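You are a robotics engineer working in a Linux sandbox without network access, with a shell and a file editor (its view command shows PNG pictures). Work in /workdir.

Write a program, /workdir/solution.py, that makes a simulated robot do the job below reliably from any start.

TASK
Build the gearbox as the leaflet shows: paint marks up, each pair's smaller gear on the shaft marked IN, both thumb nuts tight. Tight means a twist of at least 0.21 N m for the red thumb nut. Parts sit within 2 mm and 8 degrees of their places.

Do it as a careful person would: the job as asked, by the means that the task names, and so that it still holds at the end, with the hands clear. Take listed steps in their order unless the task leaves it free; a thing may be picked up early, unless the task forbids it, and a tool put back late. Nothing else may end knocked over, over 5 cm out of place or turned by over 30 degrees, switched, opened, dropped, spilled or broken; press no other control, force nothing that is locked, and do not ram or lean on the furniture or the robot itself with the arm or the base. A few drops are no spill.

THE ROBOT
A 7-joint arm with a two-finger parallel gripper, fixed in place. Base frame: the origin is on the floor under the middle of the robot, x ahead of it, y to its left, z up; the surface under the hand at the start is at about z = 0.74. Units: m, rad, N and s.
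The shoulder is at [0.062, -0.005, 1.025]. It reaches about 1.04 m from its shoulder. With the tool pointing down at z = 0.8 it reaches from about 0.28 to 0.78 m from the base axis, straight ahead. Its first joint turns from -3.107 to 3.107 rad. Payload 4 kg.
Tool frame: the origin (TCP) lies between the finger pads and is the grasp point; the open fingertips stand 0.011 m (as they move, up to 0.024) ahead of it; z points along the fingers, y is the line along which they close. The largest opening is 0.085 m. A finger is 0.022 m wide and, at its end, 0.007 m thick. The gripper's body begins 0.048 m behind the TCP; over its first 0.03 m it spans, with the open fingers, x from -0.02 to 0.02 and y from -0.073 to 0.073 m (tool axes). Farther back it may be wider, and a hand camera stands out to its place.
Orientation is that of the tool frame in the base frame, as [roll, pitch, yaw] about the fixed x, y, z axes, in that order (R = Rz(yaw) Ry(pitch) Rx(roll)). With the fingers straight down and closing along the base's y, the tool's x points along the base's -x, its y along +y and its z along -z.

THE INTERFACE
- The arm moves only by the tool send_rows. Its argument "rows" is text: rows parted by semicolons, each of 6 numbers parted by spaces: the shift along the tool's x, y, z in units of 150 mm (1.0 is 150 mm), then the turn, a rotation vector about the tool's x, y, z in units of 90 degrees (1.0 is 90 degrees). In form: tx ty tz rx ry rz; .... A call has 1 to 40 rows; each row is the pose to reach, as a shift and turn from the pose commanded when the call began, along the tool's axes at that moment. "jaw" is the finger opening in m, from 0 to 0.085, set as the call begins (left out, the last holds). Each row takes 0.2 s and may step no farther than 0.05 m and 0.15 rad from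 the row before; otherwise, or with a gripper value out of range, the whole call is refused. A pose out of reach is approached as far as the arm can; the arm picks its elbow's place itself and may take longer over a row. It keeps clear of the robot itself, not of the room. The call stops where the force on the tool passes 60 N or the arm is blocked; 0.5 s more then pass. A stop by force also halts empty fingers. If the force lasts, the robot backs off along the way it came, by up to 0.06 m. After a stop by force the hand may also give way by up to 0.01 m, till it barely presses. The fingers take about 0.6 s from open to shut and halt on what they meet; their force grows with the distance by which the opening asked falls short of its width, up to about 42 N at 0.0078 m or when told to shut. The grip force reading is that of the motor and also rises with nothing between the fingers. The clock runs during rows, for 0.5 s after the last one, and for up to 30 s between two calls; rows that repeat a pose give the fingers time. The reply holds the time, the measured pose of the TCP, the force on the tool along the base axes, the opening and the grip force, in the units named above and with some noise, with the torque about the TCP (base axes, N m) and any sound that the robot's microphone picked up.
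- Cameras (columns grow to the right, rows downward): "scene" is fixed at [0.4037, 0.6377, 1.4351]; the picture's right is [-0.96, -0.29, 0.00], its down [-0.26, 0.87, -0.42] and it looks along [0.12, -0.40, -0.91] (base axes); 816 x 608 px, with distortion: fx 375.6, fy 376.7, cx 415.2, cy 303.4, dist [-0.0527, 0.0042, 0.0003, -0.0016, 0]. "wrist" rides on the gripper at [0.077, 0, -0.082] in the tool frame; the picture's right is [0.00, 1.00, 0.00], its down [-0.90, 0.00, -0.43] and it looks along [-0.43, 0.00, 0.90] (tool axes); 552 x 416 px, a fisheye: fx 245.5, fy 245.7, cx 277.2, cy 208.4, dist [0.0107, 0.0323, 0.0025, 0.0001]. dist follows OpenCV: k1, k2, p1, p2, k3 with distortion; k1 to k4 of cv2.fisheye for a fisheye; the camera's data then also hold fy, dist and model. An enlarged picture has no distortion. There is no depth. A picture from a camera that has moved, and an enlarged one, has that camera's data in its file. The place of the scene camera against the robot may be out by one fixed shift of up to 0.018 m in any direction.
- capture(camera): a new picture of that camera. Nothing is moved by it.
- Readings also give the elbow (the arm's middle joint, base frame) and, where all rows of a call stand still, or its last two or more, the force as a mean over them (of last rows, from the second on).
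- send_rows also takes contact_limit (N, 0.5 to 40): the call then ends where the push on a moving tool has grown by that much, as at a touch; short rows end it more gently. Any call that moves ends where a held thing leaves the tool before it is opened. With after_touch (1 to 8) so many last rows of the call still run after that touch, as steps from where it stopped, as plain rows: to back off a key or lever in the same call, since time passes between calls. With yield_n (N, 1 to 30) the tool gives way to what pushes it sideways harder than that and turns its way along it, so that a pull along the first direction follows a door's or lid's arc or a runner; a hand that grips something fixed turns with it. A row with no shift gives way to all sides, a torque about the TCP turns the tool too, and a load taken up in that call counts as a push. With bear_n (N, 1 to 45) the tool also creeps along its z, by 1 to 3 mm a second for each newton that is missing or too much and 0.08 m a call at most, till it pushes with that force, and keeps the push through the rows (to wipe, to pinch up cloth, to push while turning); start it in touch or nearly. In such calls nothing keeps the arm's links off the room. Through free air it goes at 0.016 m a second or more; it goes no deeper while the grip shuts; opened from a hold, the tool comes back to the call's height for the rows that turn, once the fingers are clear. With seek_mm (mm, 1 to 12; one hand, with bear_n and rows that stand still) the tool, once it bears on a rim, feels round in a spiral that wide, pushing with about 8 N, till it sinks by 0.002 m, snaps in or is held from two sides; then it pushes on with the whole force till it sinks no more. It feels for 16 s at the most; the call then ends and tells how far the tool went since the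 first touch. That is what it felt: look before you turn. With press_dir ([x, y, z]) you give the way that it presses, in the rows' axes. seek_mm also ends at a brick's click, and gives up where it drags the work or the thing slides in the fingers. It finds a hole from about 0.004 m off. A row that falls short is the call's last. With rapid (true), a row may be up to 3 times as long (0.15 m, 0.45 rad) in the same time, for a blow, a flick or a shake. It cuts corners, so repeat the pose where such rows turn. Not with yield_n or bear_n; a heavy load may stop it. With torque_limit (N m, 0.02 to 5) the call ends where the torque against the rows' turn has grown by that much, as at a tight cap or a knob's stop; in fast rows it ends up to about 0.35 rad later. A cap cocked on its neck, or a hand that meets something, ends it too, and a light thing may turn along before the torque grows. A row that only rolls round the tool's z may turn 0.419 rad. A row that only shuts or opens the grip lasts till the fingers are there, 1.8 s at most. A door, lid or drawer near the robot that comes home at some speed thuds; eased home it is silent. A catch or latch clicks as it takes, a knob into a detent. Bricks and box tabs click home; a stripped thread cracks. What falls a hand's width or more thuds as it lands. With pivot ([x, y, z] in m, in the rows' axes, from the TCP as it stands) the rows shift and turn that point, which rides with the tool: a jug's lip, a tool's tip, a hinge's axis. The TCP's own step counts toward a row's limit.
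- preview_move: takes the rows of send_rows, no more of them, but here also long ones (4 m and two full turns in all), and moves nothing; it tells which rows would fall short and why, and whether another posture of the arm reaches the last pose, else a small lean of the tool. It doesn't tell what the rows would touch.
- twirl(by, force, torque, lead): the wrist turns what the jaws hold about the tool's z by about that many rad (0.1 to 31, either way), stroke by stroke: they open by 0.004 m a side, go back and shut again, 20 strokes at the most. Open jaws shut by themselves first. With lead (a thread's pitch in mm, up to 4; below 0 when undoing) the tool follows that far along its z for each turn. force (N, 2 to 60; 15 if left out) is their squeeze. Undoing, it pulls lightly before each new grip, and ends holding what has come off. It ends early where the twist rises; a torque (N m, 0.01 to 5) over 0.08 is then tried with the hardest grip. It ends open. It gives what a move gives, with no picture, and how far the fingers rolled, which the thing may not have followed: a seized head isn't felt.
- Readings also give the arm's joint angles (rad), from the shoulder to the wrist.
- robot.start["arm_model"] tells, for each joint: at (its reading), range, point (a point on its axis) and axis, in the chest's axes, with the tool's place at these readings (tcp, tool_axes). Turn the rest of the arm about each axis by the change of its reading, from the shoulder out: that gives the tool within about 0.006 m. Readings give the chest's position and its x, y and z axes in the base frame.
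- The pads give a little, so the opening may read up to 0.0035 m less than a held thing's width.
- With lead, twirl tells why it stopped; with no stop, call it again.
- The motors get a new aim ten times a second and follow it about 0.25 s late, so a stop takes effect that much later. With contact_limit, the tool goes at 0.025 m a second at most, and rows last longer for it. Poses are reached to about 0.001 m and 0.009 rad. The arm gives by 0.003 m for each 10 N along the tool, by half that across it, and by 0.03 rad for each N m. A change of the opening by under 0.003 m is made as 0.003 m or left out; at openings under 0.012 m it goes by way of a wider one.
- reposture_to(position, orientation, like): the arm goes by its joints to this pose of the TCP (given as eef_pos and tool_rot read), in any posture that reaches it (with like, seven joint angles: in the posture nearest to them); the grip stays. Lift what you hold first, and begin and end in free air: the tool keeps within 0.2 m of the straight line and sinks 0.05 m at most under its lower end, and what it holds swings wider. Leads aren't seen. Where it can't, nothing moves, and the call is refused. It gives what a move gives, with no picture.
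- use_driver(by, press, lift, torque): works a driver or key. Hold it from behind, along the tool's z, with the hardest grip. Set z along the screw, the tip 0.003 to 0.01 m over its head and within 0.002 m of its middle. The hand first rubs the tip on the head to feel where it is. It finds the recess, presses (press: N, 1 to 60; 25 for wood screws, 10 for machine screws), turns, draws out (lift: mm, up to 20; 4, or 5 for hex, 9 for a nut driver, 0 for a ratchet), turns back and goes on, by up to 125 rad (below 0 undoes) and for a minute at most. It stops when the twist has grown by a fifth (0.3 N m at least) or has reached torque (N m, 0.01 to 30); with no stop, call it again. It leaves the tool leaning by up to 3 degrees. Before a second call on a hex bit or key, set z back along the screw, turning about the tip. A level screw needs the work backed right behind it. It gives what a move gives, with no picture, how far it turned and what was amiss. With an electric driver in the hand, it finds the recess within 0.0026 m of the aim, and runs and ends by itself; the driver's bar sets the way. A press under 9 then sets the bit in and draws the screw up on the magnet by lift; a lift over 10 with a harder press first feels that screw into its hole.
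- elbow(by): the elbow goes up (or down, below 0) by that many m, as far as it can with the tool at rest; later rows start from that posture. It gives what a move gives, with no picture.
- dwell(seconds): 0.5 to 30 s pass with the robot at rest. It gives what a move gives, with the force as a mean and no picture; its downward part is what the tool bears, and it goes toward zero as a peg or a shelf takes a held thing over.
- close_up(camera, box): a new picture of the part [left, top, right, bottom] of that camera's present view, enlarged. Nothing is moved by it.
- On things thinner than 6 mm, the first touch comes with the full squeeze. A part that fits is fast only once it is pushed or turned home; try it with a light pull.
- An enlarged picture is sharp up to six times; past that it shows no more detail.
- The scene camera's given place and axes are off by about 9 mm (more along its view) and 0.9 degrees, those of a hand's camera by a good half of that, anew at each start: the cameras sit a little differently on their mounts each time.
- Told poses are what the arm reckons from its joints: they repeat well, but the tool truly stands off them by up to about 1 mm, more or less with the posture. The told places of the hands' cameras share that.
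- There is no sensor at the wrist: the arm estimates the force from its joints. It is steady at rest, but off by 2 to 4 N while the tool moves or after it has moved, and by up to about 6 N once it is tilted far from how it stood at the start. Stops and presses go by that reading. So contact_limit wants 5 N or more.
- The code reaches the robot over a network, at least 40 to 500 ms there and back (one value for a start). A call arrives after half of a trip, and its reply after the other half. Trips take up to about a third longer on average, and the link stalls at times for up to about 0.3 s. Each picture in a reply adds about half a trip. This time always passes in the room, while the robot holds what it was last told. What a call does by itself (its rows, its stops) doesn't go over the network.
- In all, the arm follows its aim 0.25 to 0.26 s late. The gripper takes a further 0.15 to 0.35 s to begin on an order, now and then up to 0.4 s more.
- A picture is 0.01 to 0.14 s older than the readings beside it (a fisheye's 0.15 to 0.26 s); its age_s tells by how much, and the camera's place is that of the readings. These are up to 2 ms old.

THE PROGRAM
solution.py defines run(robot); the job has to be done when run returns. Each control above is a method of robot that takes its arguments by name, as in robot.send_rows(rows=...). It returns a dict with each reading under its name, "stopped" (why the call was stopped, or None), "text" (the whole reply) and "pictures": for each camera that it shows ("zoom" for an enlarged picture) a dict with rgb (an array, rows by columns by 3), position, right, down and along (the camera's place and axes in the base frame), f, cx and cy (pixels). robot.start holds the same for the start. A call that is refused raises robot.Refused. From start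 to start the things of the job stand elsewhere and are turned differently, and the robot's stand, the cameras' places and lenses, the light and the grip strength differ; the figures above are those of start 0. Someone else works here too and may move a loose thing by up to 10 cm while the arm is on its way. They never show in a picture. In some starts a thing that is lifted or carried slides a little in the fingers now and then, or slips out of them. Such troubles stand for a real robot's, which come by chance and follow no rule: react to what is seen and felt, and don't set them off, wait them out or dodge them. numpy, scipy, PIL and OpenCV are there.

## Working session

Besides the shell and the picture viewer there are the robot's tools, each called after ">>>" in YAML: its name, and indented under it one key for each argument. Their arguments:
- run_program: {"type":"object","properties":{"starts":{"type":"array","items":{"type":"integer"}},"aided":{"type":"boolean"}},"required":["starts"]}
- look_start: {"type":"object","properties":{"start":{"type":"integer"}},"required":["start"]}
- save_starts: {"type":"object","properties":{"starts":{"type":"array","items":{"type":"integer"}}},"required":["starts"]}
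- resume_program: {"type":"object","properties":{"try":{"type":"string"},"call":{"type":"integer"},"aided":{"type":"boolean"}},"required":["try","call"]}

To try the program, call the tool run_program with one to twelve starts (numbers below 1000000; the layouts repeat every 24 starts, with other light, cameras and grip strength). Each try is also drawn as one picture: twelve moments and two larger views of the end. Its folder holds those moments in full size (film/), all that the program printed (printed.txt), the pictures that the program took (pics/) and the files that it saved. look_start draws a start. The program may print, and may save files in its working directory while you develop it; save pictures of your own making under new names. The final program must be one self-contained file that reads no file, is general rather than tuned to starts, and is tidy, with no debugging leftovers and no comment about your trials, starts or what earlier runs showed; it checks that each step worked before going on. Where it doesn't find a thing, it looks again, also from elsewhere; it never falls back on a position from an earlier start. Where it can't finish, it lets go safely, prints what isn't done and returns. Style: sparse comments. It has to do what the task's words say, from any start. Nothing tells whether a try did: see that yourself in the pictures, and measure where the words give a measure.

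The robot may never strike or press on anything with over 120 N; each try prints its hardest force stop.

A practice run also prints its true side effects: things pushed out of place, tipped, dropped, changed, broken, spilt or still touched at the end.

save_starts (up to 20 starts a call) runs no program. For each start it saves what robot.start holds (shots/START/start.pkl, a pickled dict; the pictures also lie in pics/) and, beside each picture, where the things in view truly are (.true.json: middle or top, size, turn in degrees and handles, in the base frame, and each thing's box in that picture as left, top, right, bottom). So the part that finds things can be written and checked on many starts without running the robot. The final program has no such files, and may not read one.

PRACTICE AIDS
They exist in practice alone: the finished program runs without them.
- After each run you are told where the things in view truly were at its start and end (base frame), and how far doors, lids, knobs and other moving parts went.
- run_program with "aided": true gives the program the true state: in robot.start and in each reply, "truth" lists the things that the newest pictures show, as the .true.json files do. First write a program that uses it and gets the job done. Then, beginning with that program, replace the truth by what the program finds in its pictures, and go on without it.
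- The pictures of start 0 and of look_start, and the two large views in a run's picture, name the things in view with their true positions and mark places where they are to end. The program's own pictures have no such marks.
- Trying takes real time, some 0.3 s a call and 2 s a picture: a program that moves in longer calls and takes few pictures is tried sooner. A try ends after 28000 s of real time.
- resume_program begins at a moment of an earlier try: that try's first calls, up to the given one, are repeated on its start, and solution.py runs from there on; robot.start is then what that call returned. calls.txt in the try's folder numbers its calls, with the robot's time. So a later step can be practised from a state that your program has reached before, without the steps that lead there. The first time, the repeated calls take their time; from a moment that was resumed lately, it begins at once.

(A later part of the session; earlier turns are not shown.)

```bash
cd /workdir && cat src/b_gearbox.py src/c_rings.py
```

```text
# ---------------------------------------------------------------- the end plate
# Its frame: origin in the middle of the dark base's top, x from IN to OUT, the numbered squares at -y.

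BASE_TOP = 12 * MM
SHAFT_X, SHAFT_TOP = 19.8 * MM, 120 * MM
PILLAR_X, PILLAR_TOP, STUD_TOP = 82 * MM, 94 * MM, 119 * MM
FLOOR, PLATE_TOP, BEARING_TOP = 11.5 * MM, 105.5 * MM, 110.5 * MM
SQUARES = np.array([[x, -51, 0] for x in (-40, -20, 0, 20, 40)]) * MM
BASE_OUTLINE = np.concatenate([rectangle(109.4 * MM, 59.4 * MM, 6 * MM, (24, 14))]
                              + [rectangle(8 * MM, 6 * MM, 1.5 * MM, (5, 4), square) for square in SQUARES])
BOX_CORNERS = np.array([[x, y, z] for x in (-1, 1) for y, z in ((-60, 0), (60, 0), (0, 120))]) * [0.1, MM, MM]


def rod_top(x):
    return SHAFT_TOP if abs(x) < 0.05 else STUD_TOP


def rod_outline(view, box, x):
    """The top and sides of the shaft or stud at x."""
    eye = box.local(view.eye.p)
    if abs(x) < 0.05:
        return np.concatenate([circle(4.5 * MM, SHAFT_TOP, x, 36), flanks(x, 6 * MM, 0.095, 0.116, eye, 10)])
    return np.concatenate([circle(3 * MM, STUD_TOP, x, 24), flanks(x, 4 * MM, 0.107, 0.117, eye, 8)])


def end_plate_outline(view, box):
    return np.concatenate([BASE_OUTLINE] + [rod_outline(view, box, x) for x in (-PILLAR_X, -SHAFT_X, SHAFT_X, PILLAR_X)])


def find_squares(view, centre, half):
    """The end plate's pose from its row of red, yellow, green and blue squares, and how clear they are."""
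    grid = plane_grid(level(at_height(centre, TABLE + BASE_TOP)), half, half, MM)
    r, g, b = cv2.blur(view.colours(grid), (5, 5)).transpose(2, 0, 1)
    brightest = np.maximum(np.maximum(r, g), b) + 25
    strengths = [r - np.maximum(g, b), np.minimum(r, g) - b - np.abs(r - g), g - np.maximum(r, b), b - np.maximum(r, g)]
    maps = []
    for strength in strengths:
        mask = np.clip(strength / brightest / 0.2, 0, 1) * view.shows(grid).astype(np.float32)
        maps.append(cv2.blur(mask, (11, 11)) - cv2.blur(mask, (35, 35)))
    best = (0.0, None)
    for yaw in np.radians(np.arange(0, 360, 2)):
        total = 0
        for colour, square in zip(maps, SQUARES):
            shift = np.c_[np.eye(2), -toward(yaw)[:2] * square[0] / MM]
            total = total + cv2.warpAffine(colour, shift, colour.shape[::-1])
        cell = np.unravel_index(total.argmax(), total.shape)
        if total[cell] > best[0]:
            best = (total[cell], level(grid[cell] - turn(yaw * Z) @ SQUARES[2], yaw))
    return best[1], best[0] / 4


def fit_end_plate(view, guess):
    """The end plate's edges in this picture, or None."""
    box, _ = find_squares(view, guess(SQUARES[2]), 0.075)
    if box is None:
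        return None
    shifts = plane_grid(level(0 * Z), 3 * MM, 3 * MM, 1.5 * MM).reshape(-1, 3)
    poses = [level(slid(view, box(SQUARES[2]) + shift, box.p[2] + rise) - turn(yaw * Z) @ SQUARES[2], yaw)
             for rise in np.arange(-30, 31, 2.5) * MM for shift in shifts
             for yaw in box.yaw + np.radians(np.arange(-4, 5))]
    box, _ = clearest([view], poses, BASE_OUTLINE[::2], MM)
    slack = (0.01, 0.01, 0.01, 0.02, 0.02, 0.02)
    box, _ = fit([view], box, BASE_OUTLINE, (2.5 * MM, 2 * MM, 1.5 * MM), slack)
    box, found = fit([view], box, end_plate_outline, (1.5 * MM, 1.2 * MM, MM), slack)
    return found[0] if found[0].share(box) > 0.55 else None


def solve_mount(fits, guess):
    """The camera mount's error and the end plate's pose that agree with the edges of all pictures."""
    start = level(guess.p, guess.yaw)

    def misfit(x):
        box = start.nudged(x[6:])
        for edges in fits:
            edges.view.eye = edges.view.told.nudged(x[:6])
        priors = [x[:3] / 0.01, x[3:6] / 0.02, x[9:11] / 0.001, [(box.p[2] - TABLE - BASE_TOP) / 0.0002]]
        return np.concatenate([edges.misfit(box) for edges in fits] + priors)

    x = least_squares(misfit, np.zeros(12), x_scale=MM, loss='soft_l1').x
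    x = least_squares(misfit, x, x_scale=MM, loss='cauchy').x
    return x[:6], start.nudged(x[6:]), np.median(np.abs(misfit(x)))



# ---------------------------------------------------------------- ring-shaped parts
# A part's frame has its origin in the middle of its top face.

@dataclass(eq=False)
class Kind:
    name: str
    radius: float
    height: float
    circles: tuple
    face: tuple
    paint: str = ''
    teeth: int = 0

    @property
    def hull(self):
        return np.concatenate([circle(self.radius, z, count=8)[:, 0] for z in (0, -self.height - 2 * MM)])

    def outline(self, count=48):
        return np.concatenate([circle(r * MM, z * MM, count=count) for r, z in self.circles])


def gear(name, paint, teeth):
    discs = [(radius, -3) for radius in (14.4, 0.9 * teeth - 3.3) if 11 < radius and (radius != 14.4 or teeth > 22)]
    return Kind(name, 0.9 * (teeth + 2) * MM, 12 * MM, ((7.3, 0), (10, -0.2), *discs), (8, 9.2), paint, teeth)


BUSH = Kind('bronze bush', 10 * MM, 9 * MM, ((6.2, -1), (9.95, -1)), (7, 9), 'yellow')
SPACER = Kind('black spacer', 9.5 * MM, 12 * MM, ((7.05, 0), (8.8, 0)), (7, 9.2))
BEARING = Kind('ball bearing', 14 * MM, 12 * MM, ((8.15, 0), (11.75, 0)), (9, 11))
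NUT = Kind('thumb nut', 14 * MM, 14 * MM, ((5.25, 0), (12.35, 0)), (6.2, 11.2), 'red')
WHITE = gear('white gear', 'white', 22)
PAIRS = [(gear(f'small {paint} gear', paint, teeth), gear(f'large {paint} gear', paint, 44 - teeth))
         for paint, teeth in (('red', 14), ('yellow', 16), ('green', 18), ('blue', 20))] + [(WHITE, WHITE)]
GEARS = list(dict.fromkeys(kind for pair in PAIRS for kind in pair))
HUES = {'red': 0, 'yellow': 48, 'green': 135, 'blue': 220}


def ring_centres(view, centre, half, radii=(5, 14.5)):
    """Places in the centre's plane round which the picture's edges run in circles, the clearest first."""
    grid = plane_grid(level(centre), half, half, MM / 2)
    image = cv2.GaussianBlur(tones(view.colours(grid)), (0, 0), 0.8)
    field = ((cv2.Sobel(image, -1, 1, 0) + 1j * cv2.Sobel(image, -1, 0, 1)) ** 2).sum(2)
    field = field / (np.abs(field) + 12) * view.shows(grid)
    y, x = np.mgrid[-30:31, -30:31] / 2
    r = np.hypot(x, y)
    kernel = ((r > radii[0]) & (r < radii[1])) * np.exp(-2j * np.arctan2(y, x)) / np.maximum(r, 1)
    kernel /= np.abs(kernel).sum()
    score = cv2.filter2D(field.real, -1, kernel.real) - cv2.filter2D(field.imag, -1, kernel.imag)
    peaks = (score == maximum_filter(score, 31)) & (score > 0.25)
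    return grid[peaks][np.argsort(-score[peaks])]


def band(view, pose, low, high, z=0.0, count=48):
    """The colours on circles between two radii given in mm."""
    around = toward(np.arange(count) * math.tau / count)
    return view.colours(pose((np.linspace(low, high, 3)[:, None, None] * around + z * Z) * MM))


def typical(colours):
    return np.median(colours.reshape(-1, 3), axis=0)


def paint_of(colour):
    hue, saturation, value = cv2.cvtColor(np.float32([[colour]]), cv2.COLOR_RGB2HSV)[0, 0]
    if saturation * value < 30 or saturation < 0.27:
        return 'white'
    return min(HUES, key=lambda paint: abs(wrap(math.radians(hue - HUES[paint]))))


def roughness(view, pose, kind):
    """How plainly teeth stand all round the gear's pitch circle."""
    pitch = 0.9 * kind.teeth
    ring = tones(band(view, pose, pitch - 1.2, pitch + 1.2, -5, 8 * kind.teeth)).mean(2)
    wave = (ring - ring.mean(1, keepdims=True)) * np.exp(1j * np.arange(ring.shape[1]) * math.tau / 8)
    per_tooth = np.abs(uniform_filter1d(wave, 16, mode='wrap')).max(0)
    return np.percentile(per_tooth, 35) / np.median(ring)


def looks_like(view, pose, kind):
    """Whether the colours round this pose are those of the kind."""
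    face = np.median(band(view, pose, *kind.face), axis=0)
    colour = typical(face)
    if kind is BUSH:
        r, g, b = face.T
        return np.mean((r > b + 5) & (r < 1.6 * g) & (r > 0.9 * g) | (r > 225)) > 0.7 and colour[0] > 60
    if np.mean(np.abs(tones(face) - tones(colour)).max(1) < 2.5) < 0.75:
        return False
    if kind.teeth:
        return paint_of(colour) == kind.paint and roughness(view, pose, kind) > 0.018
    if kind is NUT:
        r, g, b = np.r_[band(view, pose, 5.8, 6.4), band(view, pose, 10.8, 11.6)].T
        return np.mean(r > 1.3 * np.maximum(g, b)) > 0.9
    around = typical(band(view, pose, 1.2 * kind.radius / MM + 2, 1.2 * kind.radius / MM + 5))
    if np.ptp(colour) > 25 or colour.max() > around.max():
        return False
    beside = np.median(band(view, pose, 11, 12.5), axis=0)
    return kind is BEARING or np.mean(np.abs(tones(beside) - tones(around)).max(1) < 2) > 0.45


def identify(view, centre):
    """The kind of part that stands at this place, its pose and how plain its edges are; or None."""
    if not view.shows(centre + circle(30 * MM, -5 * MM)[:, 0]).all():
        return None
    found = []
    for kind in GEARS + [NUT, BUSH, SPACER, BEARING]:
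        top = level(slid(view, centre, centre[2] + kind.height - 12 * MM))
        if kind.teeth and paint_of(typical(band(view, top, *kind.face))) != kind.paint:
            continue
        pose, score = clearest([view], shifted(top, 2 * MM, MM / 2), kind.outline(24), 0.6 * MM)
        if score > 0.4 and looks_like(view, pose, kind):
            rank = 1 + roughness(view, pose, kind) if kind.teeth else 2 * score if kind is NUT else score
            found.append((rank, (kind, pose, score)))
    return max(found, key=lambda item: item[0])[1] if found else None


def fit_loose(views, kind, top):
    """The pose of a loose part from pictures of which the first showed its top at that place."""
    poses = [pose for rise in np.arange(-6, 12, 0.5) * MM
             for pose in shifted(level(slid(views[0], top, TABLE + kind.height + rise)), MM / 2, MM / 2)]
    pose, _ = clearest(views, poses, kind.outline(32), 0.5 * MM)
    pose, found = fit(views, pose, kind.outline(), (0.7 * MM, 0.5 * MM), (0.01, 0.01, 0.01, 0.01, 0.01, 0))
    return pose, min(edges.share(pose, 2.0) for edges in found)


def fit_held(view, kind, guess):
    """The pose of a part between the fingers, where it may have slid or tipped."""
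    pose, outline = guess, kind.outline(32)
    for step, count, tips in ((0.8 * MM, 10, 3), (0.4 * MM, 3, 1)):
        shifts = np.arange(-count, count + 1) * step
        poses = [pose.nudged([x, 0, z, 0, 0.1 * tip, 0]) for x in shifts for z in shifts[::2] for tip in range(-tips, tips + 1)]
        doubts = [20 * math.dist(p.p, guess.p) + 0.3 * math.dist(p.R[:, 2], guess.R[:, 2]) for p in poses]
        pose, _ = clearest([view], poses, outline, 0.8 * step, np.array(doubts))
    pose, found = fit([view], pose, kind.outline(), (0.8 * MM, 0.5 * MM), (0.01, 0.01, 0.01, 0.01, 0.1, 0))
    # One picture tells distance and a slight tip poorly, so these count only as far as the part has plainly moved.
    sight = (pose.p - view.eye.p) / math.dist(pose.p, view.eye.p)
    along = (pose.p - guess.p) @ sight
    trust = np.interp(math.dist(pose.p - along * sight, guess.p), [1.5 * MM, 3.5 * MM], [0.25, 0.8])
    tipped = math.dist(pose.R[:, 2], guess.R[:, 2]) > 0.1
    return Pose(pose.p - (1 - trust) * along * sight, pose.R if tipped else guess.R), share_of(found, pose, 2.0)


def ring_grasp(kind, top, heading, lean):
    """The tool's pose with the fingers beside the part and their lowest corner just over its foot."""
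    axes = pointing_down(heading) @ turn(lean * Y)
    corner = top + ((3 if kind is NUT else 1.8) * MM - kind.height) * Z - np.interp(lean, [0, 0.5, 1.1], [11, 3, -3]) * MM * toward(heading)
    return Pose(corner - axes @ [-0.011, 0, tip_length(2 * kind.radius)], axes)


def clutter(view, kind, top):
    """A grid round the part, and how plainly something else stands at each of its points."""
    ground = plane_grid(level(top - 2 * MM * Z), 0.055, 0.055, MM / 2)
    return ground, edge_map(view, ground) * (np.linalg.norm(ground - top, axis=2) > kind.radius + 3 * MM)


def fingertips_on(point, axes):
    """The tool's pose with the lowest place of the shut fingertips on the point."""
    lowest = -np.clip(axes[2, :2] / 0.15, -1, 1) * [0.011, 0.007]
    return Pose(point - axes @ [*lowest, tip_length(0)], axes)


# ---------------------------------------------------------------- the bearing plate
# Its frame: origin in the middle of its top face, x along it.

PLATE_HALF = np.array([98, 22]) * MM
PLATE_THICK = 12 * MM
SEAT_RADIUS, STUD_HOLE = 14.1 * MM, 4.5 * MM
PLATE_HOLES = np.concatenate([circle(SEAT_RADIUS, x=s * SHAFT_X, count=40) for s in (-1, 1)]
                             + [circle(STUD_HOLE, x=s * PILLAR_X, count=20) for s in (-1, 1)])
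PLATE_HULL = np.array([[x, y, -14] for x in np.linspace(-98, 98, 7) for y in (-22, 22)]) * MM
PLATE_OUTLINE = np.concatenate([PLATE_HOLES, rectangle(*PLATE_HALF, 4 * MM, (30, 8))])


def find_plate(view, centre, half):
    """The bearing plate's rough pose from its two seats, and how plain it is."""
    seats = ring_centres(view, centre, half, (12.9, 15.3))[:30]
    pairs = [(a, b) for a, b in combinations(seats, 2) if abs(apart(a, b) - 2 * SHAFT_X) < 4 * MM]
    poses = [pose for a, b in pairs for more in (-0.03, -0.015, 0, 0.015, 0.03)
             for pose in shifted(level((a + b) / 2, math.atan2(*(b - a)[1::-1]) + more), MM, MM)]
    return clearest([view], poses, PLATE_OUTLINE, MM) if poses else (None, 0.0)


def plate_grasp(plate, along, lean, roll):
    """The tool's pose with the fingers beside the plate and their lowest corner just over its underside."""
    axes = plate.R @ turn(roll * X) @ pointing_down(0) @ turn(lean * Y)
    corner = plate([along - 0.011 * math.cos(lean), 0, 2 * MM - PLATE_THICK + 0.01 * abs(roll)])
    return Pose(corner - axes @ [-0.011, 0, tip_length(2 * PLATE_HALF[1])], axes)
```

```bash
cd /workdir && cat src/c_strays.py
```

```text
# ---------------------------------------------------------------- parts that have fallen, in any pose
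# Such a pose is a row of the part's middle and of the unit vector out of its top face.

def silhouette(kind, side):
    """The outline round the part's middle as seen from +x and +z, and which of its points are of the rim.

    Side 1 has the top face toward +z, side -1 the underside."""
    half = kind.height / 2
    radius, hub = (0.9 * kind.teeth * MM, 3 * MM) if kind.teeth else (kind.radius, 0)
    near, far = (half - hub, -half) if side > 0 else (half, hub - half)
    circles = kind.circles if side > 0 or not kind.teeth else ((6.7, 0), (0.9 * kind.teeth - 3.3, 0))
    face = np.concatenate([circle(r * MM, half + z * MM, count=24) for r, z in circles])
    ends = [segment([0, s * kind.radius, 0.7 * far], [0, s * kind.radius, 0.7 * near], s * Y, 4) for s in (-1, 1)]
    rim = np.concatenate([circle(radius, near, count=32)[9:24], np.roll(circle(radius, far, count=32), 7, 0)[:15], *ends])
    return np.r_[face, rim], np.arange(len(face) + len(rim)) >= len(face)


def weights(rim, facing):
    """The face counts as far as it is turned to the camera, the rim as far as it is turned away."""
    weight = np.where(rim, (1.1 - facing ** 2) / rim.sum(), (0.1 + facing ** 2) / (~rim).sum())
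    return weight / 1.2


def edge_field(image, blur):
    """The way of the edges at each pixel, as a vector of twice their angle that is long where they are plain."""
    image = cv2.GaussianBlur(tones(image), (0, 0), blur)
    field = ((cv2.Sobel(image, -1, 1, 0) + 1j * cv2.Sobel(image, -1, 0, 1)) ** 2).sum(2)
    field /= np.abs(field) + 10 / blur
    return np.dstack([field.real, field.imag])


def doubled(along):
    """What edge_field holds on a plain edge that runs along these vectors."""
    way = -(along[..., 0] + 1j * along[..., 1]) ** 2
    way /= np.abs(way) + 1e-12
    return np.stack([way.real, way.imag], -1)


def unit(vectors):
    return vectors / np.maximum(np.linalg.norm(vectors, axis=-1, keepdims=True), 1e-9)


def agreement(view, field, kind, poses):
    """For each pose, how well the part's outline lies on the picture's edges."""
    sight = unit(view.eye.p - poses[:, :3])
    sides = np.where((sight * poses[:, 3:]).sum(1) > 0, 1, -1)
    z = poses[:, 3:] * sides[:, None]
    y = unit(np.cross(z, sight))
    axes, scores = np.stack([np.cross(y, z), y, z], 1), np.zeros(len(poses))
    for side in set(sides):
        (outline, rim), these = silhouette(kind, side), sides == side
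        places = poses[these, None, :3] + outline[:, 0] @ axes[these]
        uv = view.pixels(places)
        ways = doubled(view.pixels(places + 0.1 * MM * outline[:, 2] @ axes[these]) - uv)
        hits = (cv2.remap(field, uv.astype(np.float32), None, cv2.INTER_LINEAR) * ways).sum(2)
        scores[these] = (hits * weights(rim, (sight * z).sum(1)[these, None])).sum(1)
    return scores


def proposals(view, kind, centre):
    """Poses that fit this one picture, each at a number of heights."""
    step, reach = (kind.radius + 8 * MM) / 32, 30
    grid = plane_grid(level(centre), kind.radius + 0.03, kind.radius + 0.03, step)
    field = edge_field(view.colours(grid), 1.0)
    near = np.linalg.norm(grid - centre, axis=2) < 0.022
    to_sight = turn(np.cross(Z, unit(view.eye.p - centre)))
    found = []
    for tilt in np.linspace(0, math.pi / 2, 10):
        count = max(1, round(36 * math.sin(tilt)))
        for spin, side in product(np.arange(count) * math.tau / count, (1, -1) if kind.teeth else (1,)):
            axes, (outline, rim) = turn(spin * Z) @ turn(-tilt * Y), silhouette(kind, side)
            column, row = np.round((outline[:, 0] @ axes.T)[:, :2] / step).astype(int).T + reach
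            kernel = np.zeros((2 * reach + 1, 2 * reach + 1, 2))
            np.add.at(kernel, (row, column), doubled(outline[:, 2] @ axes.T) * weights(rim, axes[2, 2])[:, None])
            score = sum(cv2.filter2D(field[..., k], -1, kernel[..., k]) for k in (0, 1))[near]
            found.append((score.max(), grid[near][score.argmax()], side * to_sight @ axes[:, 2]))
    return [[*slid(view, place, z), *normal] for _, place, normal in sorted(found, key=lambda item: -item[0])[:150]
            for z in TABLE + np.arange(4, 48, 2) * MM]


def polish(views, fields, kind, poses, spread):
    """The best of the poses, bettered by ever smaller random changes, and its score."""
    random = np.random.default_rng(0)
    for shrink in 0.75 ** np.arange(6):
        scores = np.mean([agreement(view, field, kind, poses) for view, field in zip(views, fields)], 0)
        best = np.argsort(-scores)[:10]
        winner = scores[best[0]], poses[best[0]]
        changes = random.normal(size=(200, 6)) * np.repeat([spread * shrink, 2 * spread * shrink / kind.radius], 3)
        poses = np.r_[poses[best], poses[np.resize(best, 200)] + changes]
        poses[:, 3:] = unit(poses[:, 3:])
    return winner


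def fit_fallen(views, kind, centre):
    """The score and pose of such a part near the centre, however it lies."""
    coarse, fine = ([edge_field(view.image, blur * view.lens['f'] / math.dist(view.eye.p, centre)) for view in views]
                    for blur in (0.6 * MM, 0.35 * MM))
    poses = np.concatenate([proposals(view, kind, centre) for view in views])
    found = []
    for low, high in ((-1, -0.5), (-0.5, 0.5), (0.5, 1)):
        these = poses[(poses[:, 5] >= low) & (poses[:, 5] <= high)]
        if len(these):
            _, pose = polish(views, coarse, kind, these, kind.radius / 12)
            found += [polish(views, fine, kind, np.array([pose * np.repeat([1, s], 3)]), kind.radius / 15) for s in (1, -1)]
    # The plain underside of a gear has fewer edges, and these fit its top as well.
    return max(found, key=lambda item: item[0] + 0.04 * item[1][5])


def newcomers(view, before, centre, kind, vacated):
    """Places where the picture has edges that an earlier one from the same place has not, the plainest first."""
    ground = plane_grid(level(at_height(centre, TABLE + 0.018)), 0.16, 0.16, MM / 2)
    old = cv2.dilate(edge_map(before, ground), np.ones((5, 5)))
    for place, radius in vacated:
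        old[np.linalg.norm(ground - slid(before, place, ground[0, 0, 2]), axis=2) < radius + 6 * MM] = 0
    fresh = np.clip(edge_map(view, ground) - old, 0, 1) * view.shows(ground) * before.shows(ground)
    density = cv2.GaussianBlur(fresh, (0, 0), 1.3 * kind.radius / MM)
    peaks = (density == maximum_filter(density, 61)) & (density > 0.06)
    trace(' fresh', np.sort(density[peaks])[::-1] if peaks.any() else density.max())
    return ground[peaks][np.argsort(-density[peaks])]


def part_pose(kind, pose):
    """The part's own frame from the row of its middle and its way up."""
    up = pose[3:]
    y = unit(np.cross(up, X if abs(up[0]) < 0.9 else Y))
    return Pose(pose[:3] + kind.height / 2 * up, np.c_[np.cross(y, up), y, up])
```

```bash
cd /workdir && sed -n 1,420p src/d_job.py
```

```text
# ---------------------------------------------------------------- the job

CALIBRATION_VIEWS = [(-0.03, -0.06, 0.20, 150, 0), (0, -0.11, 0.18, 90, 0), (0.03, -0.06, 0.20, 20, 0),
                     (-0.03, -0.05, 0.22, 0, -0.15), (0.04, -0.07, 0.20, -20, 0.3), (0, -0.08, 0.26, 70, 0.2)]
NEAR_CELLS = [(0, -0.2), (-0.2, -0.24), (-0.42, -0.24), (-0.42, -0.03), (-0.38, 0.18), (-0.2, 0.1), (-0.2, -0.06),
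              (0, 0.09), (0.2, -0.06), (0.24, 0.12), (0.42, 0.12), (0.42, -0.08), (0.28, -0.2)]
FAR_CELLS = [(-0.62, -0.24), (-0.62, 0), (-0.56, 0.22), (-0.3, 0.36), (0.3, 0.34),
             (0.6, 0.15), (0.6, -0.08), (0.46, -0.28), (-0.3, -0.38)]
HAND = np.array([[x, y, -45] for x in (-20, 20) for y in (-68, -34, 0, 34, 68)]
                + [[x, y, -65] for x in (60, 100) for y in (-25, 25)]
                + [[x, y, z] for x, y in ((-40, 0), (0, -45), (0, 45)) for z in (-78, -150, -230, -310)]) * MM
MAX_SWING = 2.3
LEAST_LEAN, MOST_LEAN = -0.7, 1.0
LEANS = np.arange(0, 0.9, 0.03)


@dataclass(eq=False)
class Sighting:
    kind: Kind
    place: np.ndarray
    score: float
    eye: np.ndarray
    confirmed: bool = False
    failed: list = field(default_factory=list)


class Job:
    def __init__(self, robot):
        self.arm = Arm(robot)
        self.box = None
        self.sightings = []
        self.plate = (None, 0.0)
        self.failed_grasps = []
        self.taken_from = None
        self.built = FLOOR
        self.surveyed, self.vacated = [], []
        self.watched = self.box_seen = None

    # ------------------------------------------------------------ finding things

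    def find_end_plate(self):
        for distance, bearing in product((0.58, 0.4), (0.5, 0, 1, -0.5, -1)):
            centre = at_height(SHOULDER + distance * toward(bearing), TABLE)
            box, score = find_squares(self.arm.look_down(centre, 0.42, 0.27), centre, 0.3)
            trace('squares', score)
            if score > 0.45:
                return box
        raise Trouble('the end plate was not found')

    def calibrate(self):
        """Looks at the end plate from several sides, to learn its place and the error of the camera's mount."""
        arm, guess = self.arm, self.find_end_plate()
        views, fits = [], []
        for x, y, z, heading, lean in CALIBRATION_VIEWS:
            arm.over(reachable(Pose(guess([x, y, z]), pointing_down(guess.yaw + math.radians(heading)) @ turn(lean * Y))))
            views.append(arm.zoom(guess(BOX_CORNERS), 0.01))
            fits.append(fit_end_plate(views[-1], guess))
        fits = [edges for edges in fits if edges]
        if len(fits) < 3:
            return False
        arm.mount, box, error = solve_mount(fits, guess)
        for reach in (2.5 * MM, MM):
            for view in views:
                view.eye = view.told.nudged(arm.mount)
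            arm.mount, box, error = solve_mount([Edges(v, box, end_plate_outline(v, box), reach) for v in views], box)
        self.box = level(box.p, box.yaw)
        trace('mount', arm.mount, box.p, math.degrees(box.yaw), box.tilt, error, len(fits))
        return error < 0.8

    def find_box_again(self):
        """Measures the end plate anew, in case it was moved."""
        arm = self.arm
        guess, score = find_squares(arm.look_down(self.box.p, 0.42, 0.2), self.box.p, 0.22)
        if score < 0.35:
            return
        views = []
        for x, y, z, heading, lean in CALIBRATION_VIEWS[:3]:
            arm.over(reachable(Pose(guess([x, y, z + 0.02]), pointing_down(guess.yaw + math.radians(heading)) @ turn(lean * Y))))
            views.append(arm.zoom(guess(BOX_CORNERS), 0.01))
        box, _ = clearest(views, [pose for more in np.radians(np.arange(-4, 5))
                                  for pose in shifted(level(at_height(guess.p, self.box.p[2]), guess.yaw + more), 6 * MM, MM)],
                          BASE_OUTLINE[::2], MM)
        box, found = fit(views, box, end_plate_outline, (2 * MM, 1.2 * MM, MM), (0.01, 0.01, 0, 0, 0, 0.05))
        trace(' box again', self.box.local(box.p) / MM, box.yaw - self.box.yaw, score, share_of(found, box))
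        if share_of(found, box) > 0.4:
            self.box = box

    def overview(self, point, aside=0.0):
        return self.arm.look_down(point, 0.4, 0.165, aside, jaw=0.085)

    def watch(self):
        """Keeps a picture of the gearbox as it stands, and measures it anew if it has moved."""
        for _ in range(2):
            point = self.box([0, -0.02, 0])
            self.watched = (point, self.overview(point))
            box, found = fit([self.watched[1]], self.box, BASE_OUTLINE, (3 * MM, 1.5 * MM), (0.01, 0.01, 0, 0, 0, 0.05))
            self.box_seen = self.box_seen or box
            trace(' watch', self.box.local(box.p) / MM, box.yaw - self.box.yaw, share_of(found, box))
            if share_of(found, box) > 0.4 and np.linalg.norm(box(BOX_CORNERS) - self.box_seen(BOX_CORNERS), axis=1).max() < MM:
                return
            self.find_box_again()
            self.box_seen = None

    def scan(self, point, aside=0.0):
        """Notes the loose parts round a point; gives the picture."""
        view = self.overview(point, aside)
        plate = find_plate(view, at_height(point, TABLE + 0.024), 0.22)
        if plate[1] > max(self.plate[1], 0.45):
            self.plate = plate
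        for centre in ring_centres(view, at_height(point, TABLE + 0.014), 0.22)[:25]:
            if self.on_base(centre):
                continue
            found = identify(view, centre)
            if not found or found[2] < 0.6:
                continue
            new = Sighting(found[0], found[1].p, found[2], view.eye.p)
            for old in [old for old in self.sightings if apart(old.place, new.place) < 6 * MM]:
                self.sightings.remove(old)
                new.confirmed |= old.kind is new.kind and (old.confirmed or apart(old.eye, new.eye) > 0.05)
            self.sightings.append(new)
        return view

    def candidates(self, kind):
        loose = [s for s in self.sightings if s.kind is kind and not self.on_plate(s.place)]
        return sorted(loose, key=lambda s: -s.score - 0.3 * s.confirmed)

    def on_plate(self, place):
        plate = self.plate[0]
        return plate is not None and (np.abs(plate.local(place)[:2]) < PLATE_HALF).all()

    def on_base(self, place, margin=0.0):
        return (np.abs(self.box.local(place)[:2]) - margin < [0.11, 0.06]).all()

    def search(self, found):
        for x, y in NEAR_CELLS + FAR_CELLS:
            if found():
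                return
            self.scan(self.box([x, y, 0]))

    def locate(self, kind):
        """A loose part of this kind, with a close picture of it from above."""
        for _ in range(8):
            self.search(lambda: self.candidates(kind))
            if not self.candidates(kind):
                break
            part = self.candidates(kind)[0]
            if not part.confirmed:
                # A drawing on the leaflet does not keep its place when seen from elsewhere.
                sides = np.cross(Z, toward(azimuth(part.place)))
                self.scan(part.place, -math.copysign(0.06, (part.eye - part.place) @ sides))
                self.sightings = [s for s in self.sightings if s is not part]
                continue
            for aside in (0, 0.07):
                view = self.arm.look_down(part.place, 0.285, 0.07, aside)
                for centre in ring_centres(view, at_height(part.place, TABLE + 0.014), 0.05)[:4]:
                    found = identify(view, centre)
                    if found and found[0] is kind and found[2] > 0.5:
                        part.place = slid(view, found[1].p, part.place[2])
                        return part, view
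            trace('not there', kind.name, part.place)
            self.sightings.remove(part)
            self.scan(part.place)
        raise Trouble(f'no {kind.name} was found')

    # ------------------------------------------------------------ picking up

    def gearbox_points(self):
        """Points on the rods and on what is built so far."""
        rods = [(-PILLAR_X, 9, 9), (-SHAFT_X, 6, 22), (SHAFT_X, 6, 29), (PILLAR_X, 9, 9)]
        points = [circle((low if z < self.built else high) * MM, z, x, 10)[:, 0]
                  for x, high, low in rods for z in np.linspace(FLOOR + 5 * MM, SHAFT_TOP, 12)]
        if self.built > PILLAR_TOP:
            points += [rectangle(*PLATE_HALF, 0, (14, 4), z * Z)[:, 0] for z in np.linspace(FLOOR, PLATE_TOP, 7)]
        return self.box(np.concatenate(points))

    def crowding(self, tool, opening, gearbox):
        """How near the hand comes to the table, to the gearbox and to the leaflet that leans behind it."""
        x, y, z = self.box.local(tool(HAND)).T
        into_leaflet = np.minimum(y - 0.13 - 0.55 * z, 0.33 - np.abs(x))
        cost = max(into_leaflet.max(), 0) / 0.04 + max(0.006 - z.min(), 0) / 0.002
        if apart(tool.p, self.box.p) > 0.35:
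            return cost
        gap = distance_to_hand(tool.local(gearbox), opening)
        return cost + (max(4 * MM - gap, 0) / MM) ** 2 + math.exp(-gap / 0.015)

    def grasps(self, view, kind, top, leans):
        """Ways to take the part by its sides, as cost, heading, lean and opening, the best first."""
        ground, edges = clutter(view, kind, top)
        if top[2] - kind.height > TABLE + 0.016 and self.on_base(top):
            edges = 0 * edges
        options, gearbox = [], self.gearbox_points()
        for swing in np.radians(np.arange(-130, 131, 5)):
            heading = azimuth(top) + swing
            costs = [(2 * (lean - leans[0]) + self.crowding(tool, 2 * kind.radius + 7 * MM, gearbox), lean)
                     for lean in leans for tool in [ring_grasp(kind, top, heading, lean)]
                     if NEAREST_WRIST < stretch(tool.p + 0.035 * Z, tool.R) < ARM_SPAN]
            if not costs:
                continue
            cost, lean = min(costs)
            cost += 0.05 * abs(swing) + 0.15 * math.sin(heading - self.box.yaw) ** 2 + 2 * lean * max(abs(swing) - 1.2, 0)
            x, y, _ = np.moveaxis(level(top, heading).local(ground), -1, 0)
            for gap, narrow in ((4.5 * MM, 0), (2.5 * MM, 0.4)):
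                off = np.maximum(np.abs(x + 4 * MM * math.sin(lean)) - 0.011, np.abs(np.abs(y) - kind.radius - gap - 3.5 * MM) - 3.5 * MM)
                in_the_way = 20 * edges[off < MM].mean() + 4 * edges[off < 5 * MM].mean()
                options.append((cost + narrow + in_the_way, heading, lean, 2 * (kind.radius + gap)))
        return sorted(option for option in options if option[0] < 6)

    def touching(self, point, way):
        """The freest pose with the shut fingertips on the point, to be moved on by the way given."""
        gearbox, tools = self.gearbox_points(), []
        for swing, side, lean in product(np.linspace(-2, 2, 11), np.linspace(-2.4, 2.4, 13), np.arange(0, 1.1, 0.15)):
            axes = turn(lean * np.cross(toward(azimuth(point) + side), Z)) @ pointing_down(azimuth(point) + swing)
            tool = fingertips_on(point, axes)
            if all(NEAREST_WRIST < stretch(tool.p + shift, axes) < ARM_SPAN for shift in (0.03 * Z, way)):
                tools.append((lean * (1 + 0.3 * abs(side)) + 0.1 * abs(swing) + self.crowding(tool, 0, gearbox), tool))
        cost, tool = min(tools, key=lambda item: item[0], default=(math.inf, None))
        trace(' touching', cost)
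        if cost > 8:
            raise Trouble('a part lies where the hand cannot get at it')
        return tool

    def shove(self, view, kind, pose):
        """Drags a part into the open, off what it leans on or out of a corner, with the fingertips on its top."""
        arm, middle, up = self.arm, pose[:3], pose[3:] * math.copysign(1, pose[5])
        ground, edges = clutter(view, kind, middle + kind.height / 2 * Z)
        outward = np.sign(self.box.local(middle)[1]) * self.box.R[:, 1] * self.on_base(middle)

        def trouble(way):
            beyond = np.linalg.norm(ground - middle - 0.022 * way, axis=2) < kind.radius + 0.01
            return 10 * edges[beyond].mean() - way @ (3 * up + 12 * outward)

        way = 0.022 * min(toward(np.arange(24) * math.tau / 24), key=trouble)
        tool = self.touching(middle + (kind.height / 2 if up[2] > 0.5 else kind.radius) * Z, way)
        trace('SHOVE', kind.name, pose, way, tool.tilt)
        arm.over(tool.moved(0.025 * Z), jaw=0.0)
        arm.line(tool.moved(-5 * MM * Z), 3 * MM, contact_limit=6)
        arm.line(arm.aim.moved(way), 2 * MM, bear_n=7, press_dir=list(-Z @ arm.aim.R))
        trace(' shoved', (arm.pose.p - tool.p) / MM, arm.force, arm.reply['stopped'])
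        arm.aim = arm.pose
        arm.rise(tool.p[2] + 0.03)

    def pick(self, kind):
        """Takes up a part; gives its pose in the tool's frame, or None."""
        arm = self.arm
        part, above = self.locate(kind)
        options = [o for o in self.grasps(above, kind, part.place, LEANS) if all(abs(math.sin(o[1] - h)) > 0.25 for h in part.failed)]
        if not options or len(part.failed) >= 2:
            self.shove(above, kind, np.r_[part.place - kind.height / 2 * Z, Z])
            part.failed.clear()
            return None
        cost, heading, lean, opening = options[0]
        trace('grasp', kind.name, part.place, cost, math.degrees(wrap(heading - azimuth(part.place))), lean, opening)
        arm.over(ring_grasp(kind, part.place, heading, lean).moved(0.035 * Z), jaw=opening)
        pose, share = fit_loose([above, arm.zoom(part.place, kind.radius + 6 * MM)], kind, part.place)
        trace(' fit', pose.p, turn_of(pose.R), share)
        if share > 0.4 and self.take(ring_grasp(kind, pose.p, heading, lean), 2 * kind.radius):
            self.sightings.remove(part)
            self.vacated.append((pose.p, kind.radius))
            grip = arm.pose.inverse() @ level(pose.p, heading)
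            return Pose(grip.p * [1, 0, 1], grip.R)
        part.failed.append(heading)
        return None

    def take(self, tool, width):
        """Goes down to the pose and shuts the fingers; tells whether they hold a thing of that width."""
        arm, opening = self.arm, self.arm.opening
        if not arm.lower(tool):
            return False
        arm.wait(jaw=width - 10 * MM)
        trace(' shut', arm.opening, arm.reply['finger_force'], arm.force)
        if not arm.holds(width):
            arm.wait(2, jaw=opening)
            return False
        self.taken_from = (arm.pose, width)
        return True

    def let_go(self, width):
        self.arm.wait(2, jaw=width + 10 * MM)
        self.taken_from = None

    def put_back(self):
        """Sets down what the fingers hold where it came from."""
        if self.taken_from and self.arm.holds(self.taken_from[1]):
            tool, width = self.taken_from
            self.arm.over(tool.moved(0.02 * Z), SAFE + 0.02)
            self.arm.line(tool, 4 * MM, contact_limit=8)
            self.let_go(width)

    # ------------------------------------------------------------ parts that have fallen

    def find_fallen(self, kind, near):
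        """The pose of a part that was not there at the survey, and a close picture from above; or None."""
        for cell in sorted([self.watched] + self.surveyed, key=lambda cell: apart(cell[0], near)):
            point, before = cell
            for place in newcomers(self.overview(point), before, point, kind, self.vacated)[:4]:
                if any(apart(place, s.place) < s.kind.radius for s in self.sightings):
                    continue
                if cell is not self.watched and self.on_base(place, 0.04):
                    continue
                views = [self.arm.look_down(place, 0.28, 0.055, *way) for way in ((0.13, 0.06), (-0.13, 0.06), (0, 0))]
                score, pose = fit_fallen(views, kind, place)
                trace('FALLEN', kind.name, place, score, pose, self.box.local(pose[:3]) / MM)
                if score > 0.4:
                    return pose, views[-1]
        return None

    def take_fallen(self, kind, pose, view, failed):
        """Takes up a part however it lies; gives its pose in the tool's frame, or None."""
        top = pose[:3] + kind.height / 2 * Z
        overturned = kind.teeth and pose[5] < -0.5
        options = [o for o in self.grasps(view, kind, top, [MOST_LEAN]) if o[0] < 2] if overturned else []
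        options = [o for o in options + self.grasps(view, kind, top, LEANS) if abs(pose[3:] @ toward(o[1] + math.pi / 2)) < 0.12
                   and all(abs(math.sin(o[1] - heading)) > 0.25 for heading in failed)]
        if not options or len(failed) >= 2:
            self.shove(view, kind, pose)
            failed.clear()
            return None
        cost, heading, lean, opening = options[0]
        trace(' fallen grasp', cost, math.degrees(wrap(heading - azimuth(top))), lean, opening)
        tool = ring_grasp(kind, top, heading, lean)
        self.arm.over(tool.moved(0.035 * Z), jaw=opening)
        if not self.take(tool, 2 * kind.radius):
            failed.append(heading)
            return None
        failed.clear()
        return self.arm.pose.inverse() @ part_pose(kind, pose)

    def set_down(self, kind, grip):
        """Lays the held part on a free spot before the gearbox, turned paint up as far as the hand can lean."""
        arm, width = self.arm, 2 * kind.radius
        spots = plane_grid(level(self.box([0, -0.13, -BASE_TOP]), self.box.yaw), 0.06, 0.02, 0.02).reshape(-1, 3)
        spot = min(spots, key=lambda spot: edge_map(self.watched[1], plane_grid(level(spot), 0.045, 0.045, MM / 2)).mean()
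                   + 0.1 * apart(spot, spots.mean(0)))
        lean = math.atan2(grip.R[0, 2], -grip.R[2, 2])
        if not kind.teeth or abs(lean) > 2.4:
            lean = (lean - LEAST_LEAN) % math.pi + LEAST_LEAN
        heading = azimuth(spot) + math.copysign(math.pi / 2, swing_and_lean(arm.aim)[0])
        tool = Pose(spot, pointing_down(heading) @ turn(np.clip(lean, LEAST_LEAN, MOST_LEAN) * Y))
        load = np.r_[grip(kind.hull), [[x, 0, tip_length(width)] for x in (-0.011, 0.011)]]
        tool = tool.moved(spot - at_height(tool(load).mean(0), tool(load)[:, 2].min()))
        if self.carry(tool.moved(0.025 * Z), load, arm.opening):
            arm.line(tool.moved(-4 * MM * Z), 3 * MM, contact_limit=6)
        trace(' set down', lean, (arm.pose.p - tool.p) / MM, arm.opening, arm.reply['joint angles'], arm.reply['stopped'])
        part = arm.pose @ grip
        self.let_go(width)
        arm.rise(arm.aim.p[2] + 0.04)
        return part

    def recover(self, kind, near):
        """Finds a part that has fallen and, step by step, gets it to lie flat and paint up in the open."""
        failed, left = [], None
        for _ in range(10):
            found = self.find_fallen(kind, near)
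            if not found:
                return
            pose, view = found
            near = pose[:3]
            if kind.teeth and left and abs(pose[5]) < 0.5 and pose[3:] @ left.R[:, 2] < -0.8:
                pose[3:] *= -1
            flat = (pose[5] if kind.teeth else abs(pose[5])) > (0.993 if kind.teeth else 0.98)
            if flat and near[2] - kind.height / 2 < TABLE + 7 * MM and not self.on_base(near):
                self.sightings.append(Sighting(kind, at_height(near, TABLE + kind.height + 2 * MM), 2.0, near, True))
                return
            grip = self.take_fallen(kind, pose, view, failed)
            if grip:
                left = self.set_down(kind, grip)
                near = left.p

    # ------------------------------------------------------------ carrying

    def terrain(self, points):
        """For each point, a height above which it is clear of what stands on the table."""
        x, y, _ = self.box.local(points).T
        zones = [(0.027, True),
                 (0.033, (abs(x) < 0.125) & (abs(y) < 0.075)),
                 (0.141, (abs(x) < 0.12) & (abs(y) < 0.042)),
                 (np.minimum((y - 0.14) / 0.55, 0.29), abs(x) < 0.32)]
        if self.plate[0]:
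            zones.append((0.047, (np.abs(self.plate[0].local(points)[:, :2]) < PLATE_HALF + 0.02).all(1)))
        return TABLE + np.max([np.broadcast_to(height * inside, x.shape) for height, inside in zones], 0)

    def hover(self, pose, body):
        """The height at which the hand, in this pose otherwise, is just clear."""
        return pose.p[2] + (self.terrain(pose(body)) - pose(body)[:, 2]).max()

    def carry(self, goal, load, width, then=()):
        """Takes the load to the goal, low and in front of the gearbox so that it cannot fall far; tells whether it is still held."""
        arm, body = self.arm, np.concatenate([HAND, load])
        start, end = (pose.at(TABLE + 0.05) for pose in (arm.aim, goal))
        x = self.box.local(goal.p)[0]
        side = np.sign(self.box.local(start.p)[0] - x)
        gates = [(x + 0.06 * side, -0.09), (x, -0.1)]
        corners = [(0.16 * side, -0.09), (0.2 * side, -0.12)]
        routes = []
        for way in [[]] + [[gate] for gate in gates] + [[corner, gate] for corner in corners for gate in gates]:
            poses = [start] + sweep(start, end, [at_height(self.box([*place, 0]), start.p[2]) for place in way], 0.044)
            poses = [reachable(pose.at(z)) for pose, z in zip(poses, maximum_filter([self.hover(pose, body) for pose in poses], 3))]
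            poses = [arm.aim] + poses + [goal]
            rows = [pose for a, b in zip(poses, poses[1:]) for pose in straight(a, b, 0.048)]
            places = self.box.local(np.array([pose(load.mean(0)) for pose in rows]))
            routes.append((np.sum(1 + 10 * places[:, 2] + 3 * (np.abs(places[:, :2]) < [0.11, 0.055]).all(1)), rows))
        rows = min(routes, key=lambda route: route[0])[1]
        trace(' route', np.round((np.array([pose.p[2] for pose in rows]) - TABLE) / MM).astype(int).tolist())
        if not arm.send(rows + list(then)):
            arm.wait(2)
        return arm.holds(width)

    def facing(self, grip):
        """Of the two ways along the end plate, the one to which the hand turns the sooner."""
        now = swing_and_lean(self.arm.aim)[0]

        def trouble(yaw):
            tool = level(self.rod(0, SHAFT_TOP + 0.03), yaw) @ grip.inverse()
            swing = swing_and_lean(tool)[0]
            return abs(swing - now) + 10 * (abs(swing) > MAX_SWING or stretch(tool.p, tool.R) > ARM_SPAN - 0.01)

        return min((self.box.yaw, self.box.yaw + math.pi), key=trouble)
```

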